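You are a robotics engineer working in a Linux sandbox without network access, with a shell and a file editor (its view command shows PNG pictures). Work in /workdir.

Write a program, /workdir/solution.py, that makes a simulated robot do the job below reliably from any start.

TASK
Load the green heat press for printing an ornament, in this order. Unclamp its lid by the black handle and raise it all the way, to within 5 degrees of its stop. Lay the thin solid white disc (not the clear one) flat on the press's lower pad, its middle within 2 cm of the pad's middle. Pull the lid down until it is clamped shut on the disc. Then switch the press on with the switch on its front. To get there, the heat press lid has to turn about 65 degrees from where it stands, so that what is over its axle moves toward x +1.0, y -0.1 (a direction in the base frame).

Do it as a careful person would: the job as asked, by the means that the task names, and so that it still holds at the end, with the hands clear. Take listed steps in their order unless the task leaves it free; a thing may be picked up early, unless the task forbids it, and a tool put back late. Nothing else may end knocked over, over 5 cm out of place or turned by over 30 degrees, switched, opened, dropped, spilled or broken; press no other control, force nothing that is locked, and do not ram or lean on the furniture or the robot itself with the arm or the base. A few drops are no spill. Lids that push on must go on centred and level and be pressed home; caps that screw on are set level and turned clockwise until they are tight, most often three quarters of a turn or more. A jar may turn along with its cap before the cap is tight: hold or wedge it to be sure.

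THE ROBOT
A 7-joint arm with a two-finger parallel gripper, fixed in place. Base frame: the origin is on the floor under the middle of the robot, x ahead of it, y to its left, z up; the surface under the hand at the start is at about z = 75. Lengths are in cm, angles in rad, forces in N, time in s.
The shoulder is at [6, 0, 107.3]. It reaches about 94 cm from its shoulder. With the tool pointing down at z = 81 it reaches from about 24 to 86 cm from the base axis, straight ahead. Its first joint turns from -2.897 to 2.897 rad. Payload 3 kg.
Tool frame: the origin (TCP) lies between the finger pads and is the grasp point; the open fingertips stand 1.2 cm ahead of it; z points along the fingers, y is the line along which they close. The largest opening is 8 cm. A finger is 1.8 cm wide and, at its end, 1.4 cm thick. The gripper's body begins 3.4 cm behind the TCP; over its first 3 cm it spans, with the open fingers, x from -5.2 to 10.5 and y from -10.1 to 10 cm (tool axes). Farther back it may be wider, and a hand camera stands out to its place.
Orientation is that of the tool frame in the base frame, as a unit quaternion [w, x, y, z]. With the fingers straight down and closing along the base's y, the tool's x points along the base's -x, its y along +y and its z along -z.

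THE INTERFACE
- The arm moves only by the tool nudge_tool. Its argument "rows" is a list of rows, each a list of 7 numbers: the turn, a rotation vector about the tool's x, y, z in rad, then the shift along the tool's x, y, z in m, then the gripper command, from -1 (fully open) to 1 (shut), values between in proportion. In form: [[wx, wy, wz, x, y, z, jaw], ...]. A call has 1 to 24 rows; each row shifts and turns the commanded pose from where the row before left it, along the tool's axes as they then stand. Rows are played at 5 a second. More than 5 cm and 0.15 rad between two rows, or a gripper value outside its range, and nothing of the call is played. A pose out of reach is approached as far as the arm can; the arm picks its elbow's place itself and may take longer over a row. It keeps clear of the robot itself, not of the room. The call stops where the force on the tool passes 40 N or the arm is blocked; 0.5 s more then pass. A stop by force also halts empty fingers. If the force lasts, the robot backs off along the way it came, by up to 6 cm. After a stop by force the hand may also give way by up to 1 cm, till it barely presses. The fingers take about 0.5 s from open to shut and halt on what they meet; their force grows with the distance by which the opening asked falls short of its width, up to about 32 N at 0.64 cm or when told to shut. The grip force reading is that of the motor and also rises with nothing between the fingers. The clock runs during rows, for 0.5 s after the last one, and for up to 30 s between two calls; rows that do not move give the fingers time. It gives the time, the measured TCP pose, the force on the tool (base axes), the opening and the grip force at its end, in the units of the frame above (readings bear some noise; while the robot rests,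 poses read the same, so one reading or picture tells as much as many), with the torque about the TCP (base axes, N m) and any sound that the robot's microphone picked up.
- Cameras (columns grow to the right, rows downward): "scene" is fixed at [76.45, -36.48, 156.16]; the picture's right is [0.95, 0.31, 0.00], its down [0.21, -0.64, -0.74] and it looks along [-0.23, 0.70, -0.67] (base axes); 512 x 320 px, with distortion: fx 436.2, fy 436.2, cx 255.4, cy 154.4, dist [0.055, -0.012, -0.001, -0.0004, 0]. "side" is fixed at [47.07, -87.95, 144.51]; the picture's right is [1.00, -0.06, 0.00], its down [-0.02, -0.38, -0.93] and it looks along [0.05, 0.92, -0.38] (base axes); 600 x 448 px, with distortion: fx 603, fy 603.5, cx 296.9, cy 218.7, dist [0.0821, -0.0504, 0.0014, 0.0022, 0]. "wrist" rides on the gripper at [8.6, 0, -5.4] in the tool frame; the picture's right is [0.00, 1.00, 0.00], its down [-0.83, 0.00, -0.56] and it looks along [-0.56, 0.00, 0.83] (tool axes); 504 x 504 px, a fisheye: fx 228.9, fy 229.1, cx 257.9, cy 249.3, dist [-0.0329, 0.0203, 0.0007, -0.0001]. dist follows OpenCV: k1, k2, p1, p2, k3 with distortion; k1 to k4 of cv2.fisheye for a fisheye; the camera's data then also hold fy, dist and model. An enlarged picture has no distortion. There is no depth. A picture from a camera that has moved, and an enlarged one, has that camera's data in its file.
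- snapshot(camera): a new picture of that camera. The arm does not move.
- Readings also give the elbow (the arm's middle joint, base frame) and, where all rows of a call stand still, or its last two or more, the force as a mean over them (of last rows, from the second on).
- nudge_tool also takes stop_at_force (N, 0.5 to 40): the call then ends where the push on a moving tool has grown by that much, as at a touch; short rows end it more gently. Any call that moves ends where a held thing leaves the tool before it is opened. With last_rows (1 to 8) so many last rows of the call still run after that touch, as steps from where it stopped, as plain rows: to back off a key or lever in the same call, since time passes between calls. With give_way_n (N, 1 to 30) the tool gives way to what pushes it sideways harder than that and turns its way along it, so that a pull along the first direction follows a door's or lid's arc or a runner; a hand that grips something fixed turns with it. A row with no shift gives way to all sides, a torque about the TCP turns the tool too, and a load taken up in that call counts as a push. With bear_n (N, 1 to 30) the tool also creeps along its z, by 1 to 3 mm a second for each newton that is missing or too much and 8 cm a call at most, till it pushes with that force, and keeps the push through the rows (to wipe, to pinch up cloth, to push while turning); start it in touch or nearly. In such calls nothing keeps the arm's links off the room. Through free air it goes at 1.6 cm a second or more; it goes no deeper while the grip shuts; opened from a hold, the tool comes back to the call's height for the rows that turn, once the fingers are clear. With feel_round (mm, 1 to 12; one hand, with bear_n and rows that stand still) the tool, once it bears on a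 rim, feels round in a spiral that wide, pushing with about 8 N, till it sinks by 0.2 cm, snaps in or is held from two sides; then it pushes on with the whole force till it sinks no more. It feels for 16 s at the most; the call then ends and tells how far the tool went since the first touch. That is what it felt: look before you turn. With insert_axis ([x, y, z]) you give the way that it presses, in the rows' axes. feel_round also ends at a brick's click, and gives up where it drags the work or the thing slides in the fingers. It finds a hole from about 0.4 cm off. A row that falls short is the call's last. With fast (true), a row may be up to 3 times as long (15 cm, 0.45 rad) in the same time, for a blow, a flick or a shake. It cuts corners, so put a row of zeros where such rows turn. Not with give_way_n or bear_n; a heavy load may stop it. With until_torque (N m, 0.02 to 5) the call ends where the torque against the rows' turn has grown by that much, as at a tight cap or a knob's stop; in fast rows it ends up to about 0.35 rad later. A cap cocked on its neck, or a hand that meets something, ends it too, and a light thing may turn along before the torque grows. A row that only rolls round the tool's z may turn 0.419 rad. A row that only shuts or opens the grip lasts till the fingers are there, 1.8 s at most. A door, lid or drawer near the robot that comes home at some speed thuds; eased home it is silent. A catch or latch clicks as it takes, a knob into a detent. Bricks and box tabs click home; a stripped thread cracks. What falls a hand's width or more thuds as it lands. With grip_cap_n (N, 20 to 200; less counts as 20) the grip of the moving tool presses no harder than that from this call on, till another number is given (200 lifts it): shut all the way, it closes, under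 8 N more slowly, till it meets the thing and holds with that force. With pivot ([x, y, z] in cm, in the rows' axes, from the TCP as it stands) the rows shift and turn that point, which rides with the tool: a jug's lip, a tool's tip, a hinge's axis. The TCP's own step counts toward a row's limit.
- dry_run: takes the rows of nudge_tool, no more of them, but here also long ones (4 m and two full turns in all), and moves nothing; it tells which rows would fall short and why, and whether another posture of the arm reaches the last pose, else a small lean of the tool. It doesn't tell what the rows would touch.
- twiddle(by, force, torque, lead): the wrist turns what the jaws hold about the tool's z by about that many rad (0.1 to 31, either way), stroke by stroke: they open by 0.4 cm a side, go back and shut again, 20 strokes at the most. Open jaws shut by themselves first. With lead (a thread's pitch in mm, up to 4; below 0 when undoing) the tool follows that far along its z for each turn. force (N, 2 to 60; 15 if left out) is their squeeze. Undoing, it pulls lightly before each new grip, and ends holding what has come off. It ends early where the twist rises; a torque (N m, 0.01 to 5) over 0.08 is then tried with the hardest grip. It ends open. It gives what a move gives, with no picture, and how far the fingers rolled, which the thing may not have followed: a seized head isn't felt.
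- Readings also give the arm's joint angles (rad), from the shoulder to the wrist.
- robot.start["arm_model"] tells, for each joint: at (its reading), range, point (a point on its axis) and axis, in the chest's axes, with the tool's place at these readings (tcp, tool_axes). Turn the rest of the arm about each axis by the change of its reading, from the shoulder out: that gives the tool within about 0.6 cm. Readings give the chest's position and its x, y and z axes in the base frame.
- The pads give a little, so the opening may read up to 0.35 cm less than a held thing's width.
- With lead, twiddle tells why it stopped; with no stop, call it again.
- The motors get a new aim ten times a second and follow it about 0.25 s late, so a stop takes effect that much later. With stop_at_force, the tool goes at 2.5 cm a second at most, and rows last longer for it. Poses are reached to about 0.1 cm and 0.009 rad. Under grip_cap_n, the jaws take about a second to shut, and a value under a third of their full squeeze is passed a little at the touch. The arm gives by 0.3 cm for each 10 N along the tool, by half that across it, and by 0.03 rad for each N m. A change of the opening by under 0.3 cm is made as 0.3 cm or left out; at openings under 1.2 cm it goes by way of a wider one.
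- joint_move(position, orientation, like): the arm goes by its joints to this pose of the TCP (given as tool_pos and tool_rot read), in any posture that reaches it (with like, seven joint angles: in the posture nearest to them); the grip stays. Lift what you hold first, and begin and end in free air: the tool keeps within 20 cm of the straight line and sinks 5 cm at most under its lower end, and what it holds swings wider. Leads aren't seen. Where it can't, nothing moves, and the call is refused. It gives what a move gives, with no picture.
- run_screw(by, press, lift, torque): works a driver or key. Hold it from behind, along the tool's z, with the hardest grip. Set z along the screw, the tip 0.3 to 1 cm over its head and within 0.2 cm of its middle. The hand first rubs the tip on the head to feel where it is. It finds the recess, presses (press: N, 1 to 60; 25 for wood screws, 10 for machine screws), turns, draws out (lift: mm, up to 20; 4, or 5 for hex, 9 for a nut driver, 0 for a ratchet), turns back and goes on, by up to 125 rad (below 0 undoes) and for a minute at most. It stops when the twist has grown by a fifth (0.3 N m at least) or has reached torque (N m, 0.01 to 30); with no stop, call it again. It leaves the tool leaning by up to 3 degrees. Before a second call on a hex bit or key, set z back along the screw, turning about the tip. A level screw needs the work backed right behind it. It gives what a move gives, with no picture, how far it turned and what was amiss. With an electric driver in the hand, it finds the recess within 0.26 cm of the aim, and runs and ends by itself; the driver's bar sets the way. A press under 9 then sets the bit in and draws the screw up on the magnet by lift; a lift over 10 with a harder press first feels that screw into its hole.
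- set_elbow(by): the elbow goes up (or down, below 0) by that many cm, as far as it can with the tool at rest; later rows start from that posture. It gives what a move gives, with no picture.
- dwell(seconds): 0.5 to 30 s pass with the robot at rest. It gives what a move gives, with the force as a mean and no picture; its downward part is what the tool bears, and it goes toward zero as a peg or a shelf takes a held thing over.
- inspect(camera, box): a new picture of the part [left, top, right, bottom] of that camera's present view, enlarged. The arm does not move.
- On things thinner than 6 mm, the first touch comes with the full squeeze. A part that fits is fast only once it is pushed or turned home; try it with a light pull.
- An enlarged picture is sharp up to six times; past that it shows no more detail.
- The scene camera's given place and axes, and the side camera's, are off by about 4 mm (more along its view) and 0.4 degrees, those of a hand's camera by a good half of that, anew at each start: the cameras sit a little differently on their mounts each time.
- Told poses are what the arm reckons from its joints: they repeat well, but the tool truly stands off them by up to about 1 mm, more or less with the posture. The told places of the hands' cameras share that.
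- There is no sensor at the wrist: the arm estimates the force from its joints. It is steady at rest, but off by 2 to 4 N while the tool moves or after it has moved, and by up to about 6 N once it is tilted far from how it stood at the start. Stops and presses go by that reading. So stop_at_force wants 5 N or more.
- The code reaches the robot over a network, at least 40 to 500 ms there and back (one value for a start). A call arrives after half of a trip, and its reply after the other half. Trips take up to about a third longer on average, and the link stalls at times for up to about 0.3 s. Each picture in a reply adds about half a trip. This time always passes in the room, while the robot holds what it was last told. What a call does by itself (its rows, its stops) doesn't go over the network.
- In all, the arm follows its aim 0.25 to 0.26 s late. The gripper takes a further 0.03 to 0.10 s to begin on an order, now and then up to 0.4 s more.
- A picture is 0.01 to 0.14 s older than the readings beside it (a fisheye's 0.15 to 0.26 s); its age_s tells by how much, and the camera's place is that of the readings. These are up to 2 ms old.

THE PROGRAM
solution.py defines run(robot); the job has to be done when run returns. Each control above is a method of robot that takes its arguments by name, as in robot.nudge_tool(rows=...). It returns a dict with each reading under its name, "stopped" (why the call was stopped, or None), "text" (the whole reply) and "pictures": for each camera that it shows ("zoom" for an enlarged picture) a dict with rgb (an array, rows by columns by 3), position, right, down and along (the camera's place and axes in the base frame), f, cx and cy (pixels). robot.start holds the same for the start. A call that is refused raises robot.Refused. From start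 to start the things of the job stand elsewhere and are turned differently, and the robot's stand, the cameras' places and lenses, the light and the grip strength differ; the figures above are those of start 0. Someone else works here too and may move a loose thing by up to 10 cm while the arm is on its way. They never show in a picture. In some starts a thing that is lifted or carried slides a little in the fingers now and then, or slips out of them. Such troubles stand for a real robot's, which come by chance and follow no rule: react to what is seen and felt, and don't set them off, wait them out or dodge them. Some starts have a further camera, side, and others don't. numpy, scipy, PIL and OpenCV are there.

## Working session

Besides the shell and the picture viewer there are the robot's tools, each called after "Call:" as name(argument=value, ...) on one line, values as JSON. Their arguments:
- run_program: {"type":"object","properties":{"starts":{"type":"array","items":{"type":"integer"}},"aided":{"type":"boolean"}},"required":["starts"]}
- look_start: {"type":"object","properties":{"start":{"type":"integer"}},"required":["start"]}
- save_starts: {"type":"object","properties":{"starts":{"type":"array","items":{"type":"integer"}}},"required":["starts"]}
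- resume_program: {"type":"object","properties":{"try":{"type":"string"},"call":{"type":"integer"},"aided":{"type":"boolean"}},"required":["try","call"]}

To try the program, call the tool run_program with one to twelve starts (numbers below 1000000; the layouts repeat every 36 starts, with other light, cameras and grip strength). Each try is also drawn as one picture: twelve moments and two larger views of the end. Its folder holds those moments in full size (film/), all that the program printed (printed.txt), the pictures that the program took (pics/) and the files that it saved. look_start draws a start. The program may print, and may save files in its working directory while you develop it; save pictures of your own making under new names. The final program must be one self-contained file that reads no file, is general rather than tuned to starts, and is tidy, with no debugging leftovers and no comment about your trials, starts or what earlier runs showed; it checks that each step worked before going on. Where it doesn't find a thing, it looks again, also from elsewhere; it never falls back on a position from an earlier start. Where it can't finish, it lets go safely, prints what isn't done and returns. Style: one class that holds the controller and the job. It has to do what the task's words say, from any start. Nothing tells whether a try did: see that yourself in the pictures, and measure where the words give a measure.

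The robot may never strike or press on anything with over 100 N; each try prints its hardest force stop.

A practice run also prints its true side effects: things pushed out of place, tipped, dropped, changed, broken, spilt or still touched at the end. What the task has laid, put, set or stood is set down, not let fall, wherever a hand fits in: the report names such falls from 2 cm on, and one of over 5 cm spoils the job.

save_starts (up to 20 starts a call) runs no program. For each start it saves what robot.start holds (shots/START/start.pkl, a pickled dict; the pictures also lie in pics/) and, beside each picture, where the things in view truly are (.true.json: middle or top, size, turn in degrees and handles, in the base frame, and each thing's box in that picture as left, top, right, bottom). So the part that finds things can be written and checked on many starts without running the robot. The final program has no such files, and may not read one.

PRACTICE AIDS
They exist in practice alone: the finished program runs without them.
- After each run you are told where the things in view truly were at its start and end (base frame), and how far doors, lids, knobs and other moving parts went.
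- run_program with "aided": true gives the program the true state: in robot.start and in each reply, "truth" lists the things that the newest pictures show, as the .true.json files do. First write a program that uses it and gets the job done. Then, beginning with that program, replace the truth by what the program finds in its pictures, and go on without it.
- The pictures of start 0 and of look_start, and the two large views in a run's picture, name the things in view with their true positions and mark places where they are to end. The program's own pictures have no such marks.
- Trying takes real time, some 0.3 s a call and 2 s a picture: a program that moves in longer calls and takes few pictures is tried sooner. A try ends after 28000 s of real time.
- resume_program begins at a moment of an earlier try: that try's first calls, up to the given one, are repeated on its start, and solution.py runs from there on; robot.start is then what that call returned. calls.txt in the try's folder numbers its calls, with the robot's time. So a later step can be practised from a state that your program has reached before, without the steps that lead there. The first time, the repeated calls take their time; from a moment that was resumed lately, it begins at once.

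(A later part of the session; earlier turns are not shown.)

View /workdir/runs/035_start252/film.png

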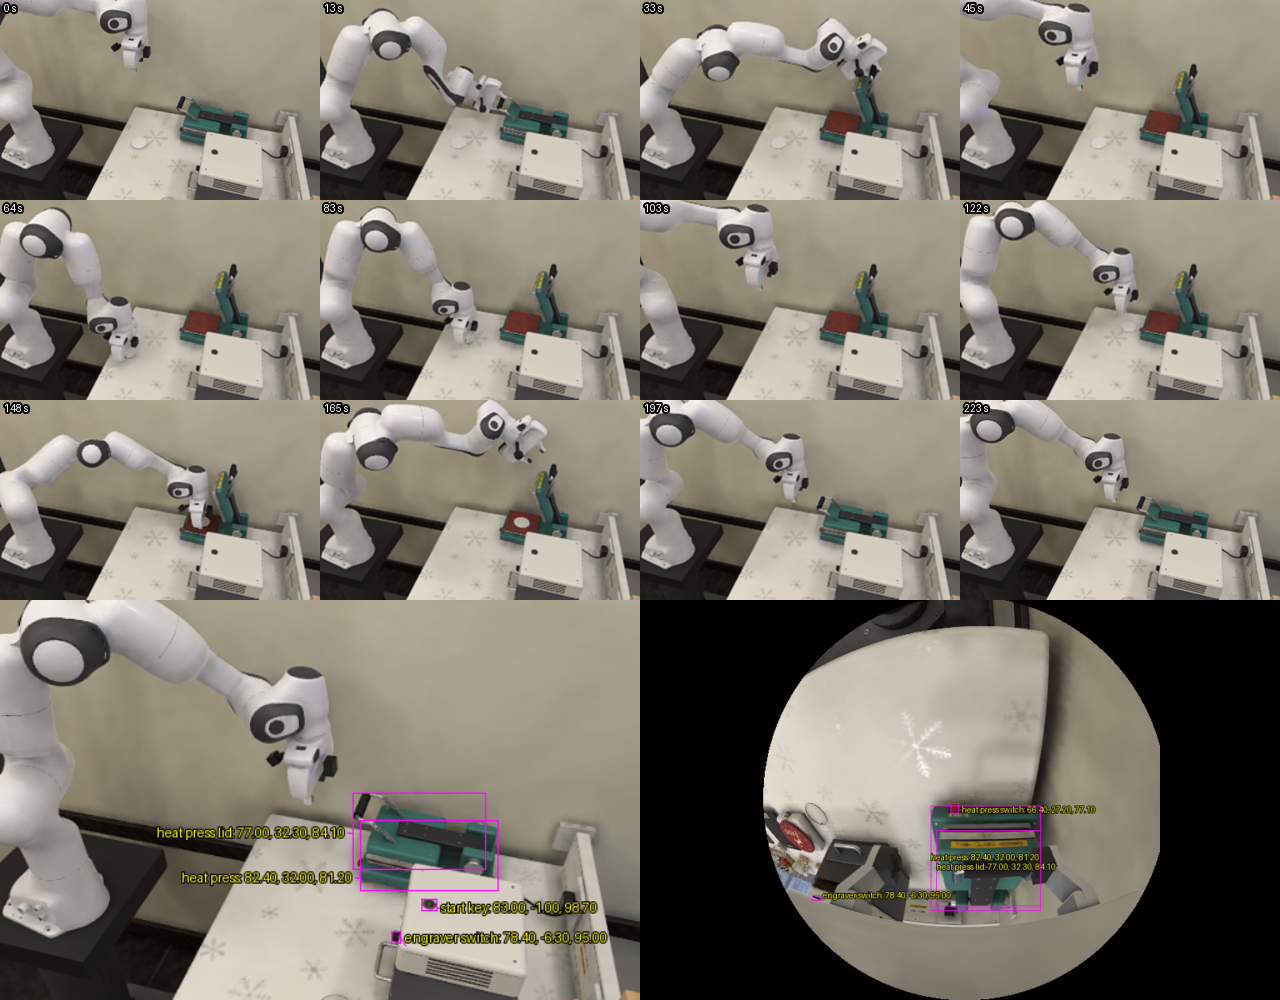

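```bash
cd /workdir && cp tools/main.py tools/final_v2.py && cp tools/main.py solution.py && md5sum solution.py && python -m pyflakes solution.py 2>&1 | head; grep -n -i "open(\|truth\|log(\|start [0-9]" solution.py; sed -n 34,44p solution.py
```

```text
2b1d0c8b318a783903d0e70b162c2ca4  solution.py
python3.13: No module named pyflakes
116:    return {"light": np.log((r + g + b) / 3 + 8), "dark": -np.log(unlit + 8), "brown": excess(r, b),
HAND_CORNERS = np.array([(x, y, -3.4) for x in (-2.5, 2.5) for y in (-10.1, 10.1)]
                        + [(-5.2, y, -4.3) for y in (-1.8, 1.8)])
FULL_GAP = 8.0
# Joint angles in rad, the first counted from the hand's bearing. Left to itself, the arm may bend its wrist
# backward into its limit, or swing its elbow to the left, where a wall may stand.
POSTURE_FOR_LOOKING = np.array([-0.2, -0.5, 0.2, 2.6, -0.4, 0.6, 0.9])
POSTURE_AT_SHUT_LID = np.array([-0.3, 0.1, 0.3, 2.6, -2.1, 1.0, 1.15])
POSTURE_AT_OPEN_LID = np.array([-1.0, 0.1, 1.0, 2.0, -1.0, 0.5, -0.5])
POSTURE_AT_SWITCH = np.array([-0.4, 0.4, 0.4, 2.2, -1.2, 0.9, 1.8])
```

Call:
run_program(starts=[288,289,290,291,292,293,294,295,296,297,298,299])

```text
start 288: the program ran to its end; ended at 154 s after 81 calls; force stops 0; side effects: none; picture: runs/036_start288/film.png
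truly, at the start (base frame, cm): heat press lid middle [77.0, 32.4, 84.0], turned to -0.0 degrees (shut 0.0, open 65.0); white print blank middle [48.7, 16.5, 75.1], turned 111.0 degrees; heat press switch middle [66.5, 28.7, 77.1], slid to 0.0 (shut 0.0, open 1.4)
truly, at the end (base frame, cm): heat press lid middle [77.0, 32.3, 84.1], turned to 0.1 degrees (shut 0.0, open 65.0); white print blank middle [75.9, 31.8, 81.1], turned 111.0 degrees; heat press switch middle [66.4, 27.2, 77.1], slid to 1.4 (shut 0.0, open 1.4); heat press middle [82.4, 32.0, 81.2], turned -93.0 degrees; start key middle [83.0, -1.0, 98.7], slid to -0.0 (shut 0.0, open 0.2); engraver switch middle [78.3, -6.3, 95.0], slid to 0.0 (shut 0.0, open 1.4)
truly, parts that move: heat press lid turns from 0 (shut) to 65 (open) degrees: -0 at the start, -0 to 65 on the way, 0.1 at the end; heat press switch slides from 0 (shut) to 14 (open) mm: 0 at the start, 0 to 14 on the way, 14 at the end; start key slides from 0 (shut) to 2 (open) mm: -0 at the start, -0 to -0 on the way, -0 at the end; engraver switch slides from 0 (shut) to 14 (open) mm: 0 at the start, 0 to 0 on the way, 0 at the end; engraver drawer slides from 0 (shut) to 155 (open) mm: 0 at the start, 0 to 0 on the way, 0 at the end; turntable switch slides from 0 (shut) to 14 (open) mm: 0 at the start, 0 to 0 on the way, 0 at the end
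The disc is clamped in the press and the press is on.

start 289: the program ran to its end; ended at 154 s after 82 calls; force stops 0; side effects: none; picture: runs/036_start289/film.png
truly, at the start (base frame, cm): heat press lid middle [73.6, 32.0, 84.0], turned to -0.0 degrees (shut 0.0, open 65.0); white print blank middle [55.3, 2.6, 75.1], turned 159.0 degrees; heat press switch middle [63.4, 27.7, 77.1], slid to 0.0 (shut 0.0, open 1.4); engraver switch middle [73.3, -1.3, 95.0], slid to 0.0 (shut 0.0, open 1.4); start key middle [78.0, 4.0, 98.7], slid to -0.0 (shut 0.0, open 0.2)
truly, at the end (base frame, cm): heat press lid middle [73.6, 31.9, 84.1], turned to 0.1 degrees (shut 0.0, open 65.0); white print blank middle [72.5, 31.4, 81.1], turned 159.0 degrees; heat press switch middle [63.3, 26.2, 77.1], slid to 1.4 (shut 0.0, open 1.4); heat press middle [79.0, 31.9, 81.2], turned -90.0 degrees; start key middle [78.0, 4.0, 98.7], slid to -0.0 (shut 0.0, open 0.2); engraver switch middle [73.3, -1.3, 95.0], slid to 0.0 (shut 0.0, open 1.4); laser engraver middle [84.0, 4.0, 86.8], turned -90.0 degrees; clear acrylic blank middle [64.5, -6.5, 75.1], turned -90.0 degrees; engraver drawer middle [81.5, 4.0, 78.1], slid to 0.0 (shut 0.0, open 15.5)
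truly, parts that move: heat press lid turns from 0 (shut) to 65 (open) degrees: -0 at the start, -0 to 65 on the way, 0.1 at the end; heat press switch slides from 0 (shut) to 14 (open) mm: 0 at the start, 0 to 14 on the way, 14 at the end; engraver switch slides from 0 (shut) to 14 (open) mm: 0 at the start, 0 to 0 on the way, 0 at the end; start key slides from 0 (shut) to 2 (open) mm: -0 at the start, -0 to -0 on the way, -0 at the end; engraver drawer slides from 0 (shut) to 155 (open) mm: 0 at the start, 0 to 0 on the way, 0 at the end; turntable switch slides from 0 (shut) to 14 (open) mm: 0 at the start, 0 to 0 on the way, 0 at the end; turntable plate turns from 0 (shut) to 360 (open) degrees: 0 at the start, 0 to 0 on the way, 0 at the end
The disc is clamped in the press and the press is on.

start 290: the program ran to its end; ended at 168 s after 81 calls; force stops 0; side effects: none; picture: runs/036_start290/film.png
truly, at the start (base frame, cm): heat press lid middle [73.6, 32.0, 84.0], turned to -0.0 degrees (shut 0.0, open 65.0); white print blank middle [39.8, 28.2, 75.1], turned 77.0 degrees; heat press switch middle [63.4, 27.7, 77.1], slid to 0.0 (shut 0.0, open 1.4)
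truly, at the end (base frame, cm): heat press lid middle [73.6, 31.9, 84.1], turned to 0.1 degrees (shut 0.0, open 65.0); white print blank middle [72.7, 31.3, 81.1], turned 77.0 degrees; heat press switch middle [63.3, 26.2, 77.1], slid to 1.4 (shut 0.0, open 1.4); heat press middle [79.0, 32.0, 81.2], turned -90.0 degrees; start key middle [78.0, 4.0, 98.7], slid to -0.0 (shut 0.0, open 0.2); engraver switch middle [73.4, -1.3, 95.0], slid to 0.0 (shut 0.0, open 1.4); laser engraver middle [84.0, 4.0, 86.8], turned -90.0 degrees; clear acrylic blank middle [64.5, -6.5, 75.1], turned -90.0 degrees; engraver drawer middle [81.5, 4.0, 78.1], slid to 0.0 (shut 0.0, open 15.5)
truly, parts that move: heat press lid turns from 0 (shut) to 65 (open) degrees: -0 at the start, -0 to 65 on the way, 0.1 at the end; heat press switch slides from 0 (shut) to 14 (open) mm: 0 at the start, 0 to 14 on the way, 14 at the end; engraver switch slides from 0 (shut) to 14 (open) mm: 0 at the start, 0 to 0 on the way, 0 at the end; start key slides from 0 (shut) to 2 (open) mm: -0 at the start, -0 to -0 on the way, -0 at the end; engraver drawer slides from 0 (shut) to 155 (open) mm: 0 at the start, 0 to 0 on the way, 0 at the end; turntable plate turns from 0 (shut) to 360 (open) degrees: 0 at the start, 0 to 0 on the way, 0 at the end
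The disc is clamped in the press and the press is on.

start 291: the program ran to its end; ended at 162 s after 81 calls; force stops 0; side effects: none; picture: runs/036_start291/film.png
truly, at the start (base frame, cm): heat press lid middle [73.6, 37.0, 84.0], turned to -0.0 degrees (shut 0.0, open 65.0); white print blank middle [49.6, 25.1, 75.1], turned -101.0 degrees; heat press switch middle [63.4, 32.7, 77.1], slid to 0.0 (shut 0.0, open 1.4)
truly, at the end (base frame, cm): heat press lid middle [73.6, 36.9, 84.1], turned to 0.1 degrees (shut 0.0, open 65.0); white print blank middle [72.6, 36.4, 81.1], turned -101.0 degrees; heat press switch middle [63.3, 31.2, 77.1], slid to 1.4 (shut 0.0, open 1.4); heat press middle [79.0, 37.0, 81.2], turned -90.0 degrees; start key middle [78.0, 9.0, 98.7], slid to -0.0 (shut 0.0, open 0.2); engraver switch middle [73.4, 3.7, 95.0], slid to 0.0 (shut 0.0, open 1.4); laser engraver middle [84.0, 9.0, 86.8], turned -90.0 degrees; clear acrylic blank middle [64.5, -1.5, 75.1], turned -90.0 degrees; engraver drawer middle [81.5, 9.0, 78.1], slid to 0.0 (shut 0.0, open 15.5)
truly, parts that move: heat press lid turns from 0 (shut) to 65 (open) degrees: -0 at the start, -0 to 65 on the way, 0.1 at the end; heat press switch slides from 0 (shut) to 14 (open) mm: 0 at the start, 0 to 14 on the way, 14 at the end; engraver switch slides from 0 (shut) to 14 (open) mm: 0 at the start, 0 to 0 on the way, 0 at the end; start key slides from 0 (shut) to 2 (open) mm: -0 at the start, -0 to -0 on the way, -0 at the end; engraver drawer slides from 0 (shut) to 155 (open) mm: 0 at the start, 0 to 0 on the way, 0 at the end; turntable switch slides from 0 (shut) to 14 (open) mm: 0 at the start, 0 to 0 on the way, 0 at the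 end; turntable plate turns from 0 (shut) to 360 (open) degrees: 0 at the start, 0 to 0 on the way, 0 at the end
The disc is clamped in the press and the press is on.

start 292: the program ran to its end; ended at 168 s after 81 calls; force stops 0; side effects: none; picture: runs/036_start292/film.png
truly, at the start (base frame, cm): heat press lid middle [73.6, 27.0, 84.0], turned to -0.0 degrees (shut 0.0, open 65.0); white print blank middle [42.4, 8.8, 75.1], turned -27.0 degrees; heat press switch middle [63.4, 22.7, 77.1], slid to 0.0 (shut 0.0, open 1.4); engraver switch middle [73.4, -6.3, 95.0], slid to 0.0 (shut 0.0, open 1.4); start key middle [78.0, -1.0, 98.7], slid to -0.0 (shut 0.0, open 0.2); laser engraver middle [84.0, -1.0, 86.8], turned -90.0 degrees; clear acrylic blank middle [64.5, -11.5, 75.1], turned -90.0 degrees
truly, at the end (base frame, cm): heat press lid middle [73.6, 27.0, 84.1], turned to 0.1 degrees (shut 0.0, open 65.0); white print blank middle [72.9, 26.4, 81.1], turned -27.0 degrees; heat press switch middle [63.4, 21.3, 77.1], slid to 1.4 (shut 0.0, open 1.4); heat press middle [79.0, 27.0, 81.2], turned -90.0 degrees; start key middle [78.0, -1.0, 98.7], slid to -0.0 (shut 0.0, open 0.2); engraver switch middle [73.4, -6.3, 95.0], slid to 0.0 (shut 0.0, open 1.4); laser engraver middle [84.0, -1.0, 86.8], turned -90.0 degrees; clear acrylic blank middle [64.5, -11.5, 75.1], turned -90.0 degrees; engraver drawer middle [81.5, -1.0, 78.1], slid to 0.0 (shut 0.0, open 15.5)
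truly, parts that move: heat press lid turns from 0 (shut) to 65 (open) degrees: -0 at the start, -0 to 65 on the way, 0.1 at the end; heat press switch slides from 0 (shut) to 14 (open) mm: 0 at the start, 0 to 14 on the way, 14 at the end; engraver switch slides from 0 (shut) to 14 (open) mm: 0 at the start, 0 to 0 on the way, 0 at the end; start key slides from 0 (shut) to 2 (open) mm: -0 at the start, -0 to -0 on the way, -0 at the end; engraver drawer slides from 0 (shut) to 155 (open) mm: 0 at the start, 0 to 0 on the way, 0 at the end; turntable switch slides from 0 (shut) to 14 (open) mm: 0 at the start, 0 to 0 on the way, 0 at the end; turntable plate turns from 0 (shut) to 360 (open) degrees: 0 at the start, 0 to 0 on the way, 0 at the end
The disc is clamped in the press and the press is on.

start 293: the program ran to its end; ended at 171 s after 99 calls; force stops 0; side effects: none; picture: runs/036_start293/film.png
truly, at the start (base frame, cm): heat press lid middle [73.6, 37.0, 84.0], turned to -0.0 degrees (shut 0.0, open 65.0); white print blank middle [47.6, 18.0, 75.1], turned 163.0 degrees; heat press switch middle [63.4, 32.7, 77.1], slid to 0.0 (shut 0.0, open 1.4); engraver switch middle [73.4, 3.7, 95.0], slid to 0.0 (shut 0.0, open 1.4)
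truly, at the end (base frame, cm): heat press lid middle [73.6, 36.9, 84.1], turned to 0.1 degrees (shut 0.0, open 65.0); white print blank middle [72.3, 36.4, 81.1], turned 169.0 degrees; heat press switch middle [63.3, 31.1, 77.1], slid to 1.4 (shut 0.0, open 1.4); heat press middle [79.0, 36.9, 81.2], turned -90.0 degrees; start key middle [78.0, 9.0, 98.7], slid to -0.0 (shut 0.0, open 0.2); engraver switch middle [73.4, 3.7, 95.0], slid to 0.0 (shut 0.0, open 1.4); laser engraver middle [84.0, 9.0, 86.8], turned -90.0 degrees; clear acrylic blank middle [64.5, -1.5, 75.1], turned -90.0 degrees; engraver drawer middle [81.5, 9.0, 78.1], slid to 0.0 (shut 0.0, open 15.5)
truly, parts that move: heat press lid turns from 0 (shut) to 65 (open) degrees: -0 at the start, -0 to 65 on the way, 0.1 at the end; heat press switch slides from 0 (shut) to 14 (open) mm: 0 at the start, 0 to 14 on the way, 14 at the end; engraver switch slides from 0 (shut) to 14 (open) mm: 0 at the start, 0 to 0 on the way, 0 at the end; start key slides from 0 (shut) to 2 (open) mm: -0 at the start, -0 to -0 on the way, -0 at the end; engraver drawer slides from 0 (shut) to 155 (open) mm: 0 at the start, 0 to 0 on the way, 0 at the end; turntable switch slides from 0 (shut) to 14 (open) mm: 0 at the start, 0 to 0 on the way, 0 at the end; turntable plate turns from 0 (shut) to 360 (open) degrees: 0 at the start, 0 to 0 on the way, 0 at the end
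The disc has left the fingers; looking for it again.
The disc is clamped in the press and the press is on.

start 294: the program ran to its end; ended at 182 s after 81 calls; force stops 0; side effects: none; picture: runs/036_start294/film.png
truly, at the start (base frame, cm): heat press lid middle [74.6, 40.5, 84.0], turned to -0.0 degrees (shut 0.0, open 65.0); white print blank middle [50.1, 7.0, 75.1], turned -106.0 degrees; heat press switch middle [64.9, 35.2, 77.1], slid to 0.0 (shut 0.0, open 1.4); engraver switch middle [73.4, 3.7, 95.0], slid to 0.0 (shut 0.0, open 1.4); start key middle [78.0, 9.0, 98.7], slid to -0.0 (shut 0.0, open 0.2)
truly, at the end (base frame, cm): heat press lid middle [74.6, 40.5, 84.1], turned to 0.1 degrees (shut 0.0, open 65.0); white print blank middle [73.7, 39.8, 81.1], turned -106.0 degrees; heat press switch middle [65.0, 33.7, 77.1], slid to 1.4 (shut 0.0, open 1.4); heat press middle [80.0, 41.1, 81.2], turned -84.0 degrees; start key middle [78.0, 9.0, 98.7], slid to -0.0 (shut 0.0, open 0.2); engraver switch middle [73.4, 3.7, 95.0], slid to 0.0 (shut 0.0, open 1.4); laser engraver middle [84.0, 9.0, 86.8], turned -90.0 degrees; engraver drawer middle [81.5, 9.0, 78.1], slid to 0.0 (shut 0.0, open 15.5); clear acrylic blank middle [64.5, -1.5, 75.1], turned -90.0 degrees
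truly, parts that move: heat press lid turns from 0 (shut) to 65 (open) degrees: -0 at the start, -0 to 65 on the way, 0.1 at the end; heat press switch slides from 0 (shut) to 14 (open) mm: 0 at the start, 0 to 14 on the way, 14 at the end; engraver switch slides from 0 (shut) to 14 (open) mm: 0 at the start, 0 to 0 on the way, 0 at the end; start key slides from 0 (shut) to 2 (open) mm: -0 at the start, -0 to -0 on the way, -0 at the end; engraver drawer slides from 0 (shut) to 155 (open) mm: 0 at the start, 0 to 0 on the way, 0 at the end; turntable switch slides from 0 (shut) to 14 (open) mm: 0 at the start, 0 to 0 on the way, 0 at the end; turntable plate turns from 0 (shut) to 360 (open) degrees: 0 at the start, 0 to 0 on the way, 0 at the end
The disc is clamped in the press and the press is on.

start 295: the program ran to its end; ended at 149 s after 81 calls; force stops 0; side effects: none; picture: runs/036_start295/film.png
truly, at the start (base frame, cm): heat press lid middle [73.6, 27.0, 84.0], turned to -0.0 degrees (shut 0.0, open 65.0); white print blank middle [39.6, 3.2, 75.1], turned 132.0 degrees; heat press switch middle [63.4, 22.7, 77.1], slid to 0.0 (shut 0.0, open 1.4)
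truly, at the end (base frame, cm): heat press lid middle [73.6, 27.0, 84.1], turned to 0.1 degrees (shut 0.0, open 65.0); white print blank middle [72.9, 26.5, 81.1], turned 132.0 degrees; heat press switch middle [63.4, 21.2, 77.1], slid to 1.4 (shut 0.0, open 1.4); heat press middle [79.0, 27.0, 81.2], turned -90.0 degrees; start key middle [78.0, -1.0, 98.7], slid to -0.0 (shut 0.0, open 0.2); engraver switch middle [73.3, -6.3, 95.0], slid to 0.0 (shut 0.0, open 1.4); laser engraver middle [84.0, -1.0, 86.8], turned -90.0 degrees; clear acrylic blank middle [64.5, -11.5, 75.1], turned -90.0 degrees; engraver drawer middle [81.5, -1.0, 78.1], slid to 0.0 (shut 0.0, open 15.5)
truly, parts that move: heat press lid turns from 0 (shut) to 65 (open) degrees: -0 at the start, -0 to 65 on the way, 0.1 at the end; heat press switch slides from 0 (shut) to 14 (open) mm: 0 at the start, 0 to 14 on the way, 14 at the end; engraver switch slides from 0 (shut) to 14 (open) mm: 0 at the start, 0 to 0 on the way, 0 at the end; start key slides from 0 (shut) to 2 (open) mm: -0 at the start, -0 to -0 on the way, -0 at the end; engraver drawer slides from 0 (shut) to 155 (open) mm: 0 at the start, 0 to 0 on the way, 0 at the end; turntable switch slides from 0 (shut) to 14 (open) mm: 0 at the start, 0 to 0 on the way, 0 at the end; turntable plate turns from 0 (shut) to 360 (open) degrees: 0 at the start, 0 to 0 on the way, 0 at the end
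The disc is clamped in the press and the press is on.

start 296: the program ran to its end; ended at 151 s after 83 calls; force stops 0; side effects: none; picture: runs/036_start296/film.png
truly, at the start (base frame, cm): heat press lid middle [66.1, 39.9, 84.0], turned to -0.0 degrees (shut 0.0, open 65.0); white print blank middle [48.1, -5.8, 75.1], turned 54.0 degrees; heat press switch middle [55.6, 36.4, 77.1], slid to 0.0 (shut 0.0, open 1.4)
truly, at the end (base frame, cm): heat press lid middle [66.1, 39.8, 84.1], turned to 0.1 degrees (shut 0.0, open 65.0); white print blank middle [65.0, 39.5, 81.1], turned 54.0 degrees; heat press switch middle [55.4, 34.8, 77.1], slid to 1.4 (shut 0.0, open 1.4); heat press middle [71.4, 39.4, 81.2], turned -94.0 degrees; start key middle [73.0, 9.0, 98.7], slid to -0.0 (shut 0.0, open 0.2); engraver switch middle [68.4, 3.7, 95.0], slid to 0.0 (shut 0.0, open 1.4)
truly, parts that move: heat press lid turns from 0 (shut) to 65 (open) degrees: -0 at the start, -0 to 65 on the way, 0.1 at the end; heat press switch slides from 0 (shut) to 14 (open) mm: 0 at the start, 0 to 14 on the way, 14 at the end; engraver switch slides from 0 (shut) to 14 (open) mm: 0 at the start, 0 to 0 on the way, 0 at the end; start key slides from 0 (shut) to 2 (open) mm: -0 at the start, -0 to -0 on the way, -0 at the end; engraver drawer slides from 0 (shut) to 155 (open) mm: 0 at the start, 0 to 0 on the way, 0 at the end; turntable switch slides from 0 (shut) to 14 (open) mm: 0 at the start, 0 to 0 on the way, 0 at the end; turntable plate turns from 0 (shut) to 360 (open) degrees: 0 at the start, 0 to 0 on the way, 0 at the end; kitchen scale tare button slides from 0 (shut) to 2 (open) mm: -0 at the start, -0 to -0 on the way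, -0 at the end
The disc is clamped in the press and the press is on.

start 297: the program ran to its end; ended at 160 s after 81 calls; force stops 0; side effects: none; picture: runs/036_start297/film.png
truly, at the start (base frame, cm): heat press lid middle [31.1, -76.5, 84.0], turned to -0.0 degrees (shut 0.0, open 65.0); white print blank middle [27.7, -60.9, 75.1], turned 75.0 degrees; heat press switch middle [27.3, -66.1, 77.1], slid to 0.0 (shut 0.0, open 1.4); engraver switch middle [-1.3, -78.3, 95.0], slid to 0.0 (shut 0.0, open 1.4); start key middle [4.0, -83.0, 98.7], slid to -0.0 (shut 0.0, open 0.2)
truly, at the end (base frame, cm): heat press lid middle [31.0, -76.5, 84.1], turned to 0.1 degrees (shut 0.0, open 65.0); white print blank middle [30.5, -75.3, 81.1], turned 75.0 degrees; heat press switch middle [25.8, -66.0, 77.1], slid to 1.4 (shut 0.0, open 1.4); heat press middle [30.7, -81.9, 81.2], turned 177.0 degrees; start key middle [4.0, -83.0, 98.7], slid to -0.0 (shut 0.0, open 0.2); engraver switch middle [-1.3, -78.3, 95.0], slid to 0.0 (shut 0.0, open 1.4); clear acrylic blank middle [-6.5, -69.5, 75.1], turned 180.0 degrees; laser engraver middle [4.0, -89.0, 86.8], turned 180.0 degrees; engraver drawer middle [4.0, -86.5, 78.1], slid to 0.0 (shut 0.0, open 15.5)
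truly, parts that move: heat press lid turns from 0 (shut) to 65 (open) degrees: -0 at the start, -0 to 65 on the way, 0.1 at the end; heat press switch slides from 0 (shut) to 14 (open) mm: 0 at the start, 0 to 14 on the way, 14 at the end; engraver switch slides from 0 (shut) to 14 (open) mm: 0 at the start, 0 to 0 on the way, 0 at the end; start key slides from 0 (shut) to 2 (open) mm: -0 at the start, -0 to -0 on the way, -0 at the end; engraver drawer slides from 0 (shut) to 155 (open) mm: 0 at the start, 0 to 0 on the way, 0 at the end; turntable switch slides from 0 (shut) to 14 (open) mm: 0 at the start, 0 to 0 on the way, 0 at the end
The disc is clamped in the press and the press is on.

start 298: the program ran to its end; ended at 143 s after 83 calls; force stops 0; side effects: none; picture: runs/036_start298/film.png
truly, at the start (base frame, cm): heat press lid middle [73.6, 32.0, 84.0], turned to -0.0 degrees (shut 0.0, open 65.0); white print blank middle [56.4, 18.7, 75.1], turned 15.0 degrees; heat press switch middle [63.4, 27.7, 77.1], slid to 0.0 (shut 0.0, open 1.4); engraver switch middle [73.4, -1.3, 95.0], slid to 0.0 (shut 0.0, open 1.4); start key middle [78.0, 4.0, 98.7], slid to -0.0 (shut 0.0, open 0.2)
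truly, at the end (base frame, cm): heat press lid middle [73.6, 31.9, 84.1], turned to 0.1 degrees (shut 0.0, open 65.0); white print blank middle [72.5, 31.3, 81.1], turned 15.0 degrees; heat press switch middle [63.3, 26.2, 77.1], slid to 1.4 (shut 0.0, open 1.4); heat press middle [79.0, 31.9, 81.2], turned -90.0 degrees; start key middle [78.0, 4.0, 98.7], slid to -0.0 (shut 0.0, open 0.2); engraver switch middle [73.4, -1.3, 95.0], slid to 0.0 (shut 0.0, open 1.4); laser engraver middle [84.0, 4.0, 86.8], turned -90.0 degrees; clear acrylic blank middle [64.5, -6.5, 75.1], turned -90.0 degrees; engraver drawer middle [81.5, 4.0, 78.1], slid to 0.0 (shut 0.0, open 15.5)
truly, parts that move: heat press lid turns from 0 (shut) to 65 (open) degrees: -0 at the start, -0 to 65 on the way, 0.1 at the end; heat press switch slides from 0 (shut) to 14 (open) mm: 0 at the start, 0 to 14 on the way, 14 at the end; engraver switch slides from 0 (shut) to 14 (open) mm: 0 at the start, 0 to 0 on the way, 0 at the end; start key slides from 0 (shut) to 2 (open) mm: -0 at the start, -0 to -0 on the way, -0 at the end; engraver drawer slides from 0 (shut) to 155 (open) mm: 0 at the start, 0 to 0 on the way, 0 at the end; turntable switch slides from 0 (shut) to 14 (open) mm: 0 at the start, 0 to 0 on the way, 0 at the end; turntable plate turns from 0 (shut) to 360 (open) degrees: 0 at the start, 0 to 0 on the way, 0 at the end
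The disc is clamped in the press and the press is on.

start 299: the program ran to its end; ended at 156 s after 83 calls; force stops 0; side effects: none; picture: runs/036_start299/film.png
truly, at the start (base frame, cm): heat press lid middle [73.6, 32.0, 84.0], turned to -0.0 degrees (shut 0.0, open 65.0); white print blank middle [41.2, -11.7, 75.1], turned 155.0 degrees; heat press switch middle [63.4, 27.7, 77.1], slid to 0.0 (shut 0.0, open 1.4)
truly, at the end (base frame, cm): heat press lid middle [73.6, 31.9, 84.1], turned to 0.1 degrees (shut 0.0, open 65.0); white print blank middle [72.5, 31.2, 81.1], turned 155.0 degrees; heat press switch middle [63.3, 26.1, 77.1], slid to 1.4 (shut 0.0, open 1.4); heat press middle [78.9, 31.9, 81.2], turned -90.0 degrees; start key middle [78.0, 4.0, 98.7], slid to -0.0 (shut 0.0, open 0.2); engraver switch middle [73.3, -1.3, 95.0], slid to 0.0 (shut 0.0, open 1.4); laser engraver middle [84.0, 4.0, 86.8], turned -90.0 degrees; clear acrylic blank middle [64.5, -6.5, 75.1], turned -90.0 degrees; engraver drawer middle [81.5, 4.0, 78.1], slid to 0.0 (shut 0.0, open 15.5)
truly, parts that move: heat press lid turns from 0 (shut) to 65 (open) degrees: -0 at the start, -0 to 65 on the way, 0.1 at the end; heat press switch slides from 0 (shut) to 14 (open) mm: 0 at the start, 0 to 14 on the way, 14 at the end; engraver switch slides from 0 (shut) to 14 (open) mm: 0 at the start, 0 to 0 on the way, 0 at the end; start key slides from 0 (shut) to 2 (open) mm: -0 at the start, -0 to -0 on the way, -0 at the end; engraver drawer slides from 0 (shut) to 155 (open) mm: 0 at the start, 0 to 0 on the way, 0 at the end; turntable switch slides from 0 (shut) to 14 (open) mm: 0 at the start, 0 to 0 on the way, 0 at the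 end; turntable plate turns from 0 (shut) to 360 (open) degrees: 0 at the start, 0 to 0 on the way, 0 at the end; kitchen scale tare button slides from 0 (shut) to 2 (open) mm: -0 at the start, -0 to -0 on the way, -0 at the end
The disc is clamped in the press and the press is on.
```

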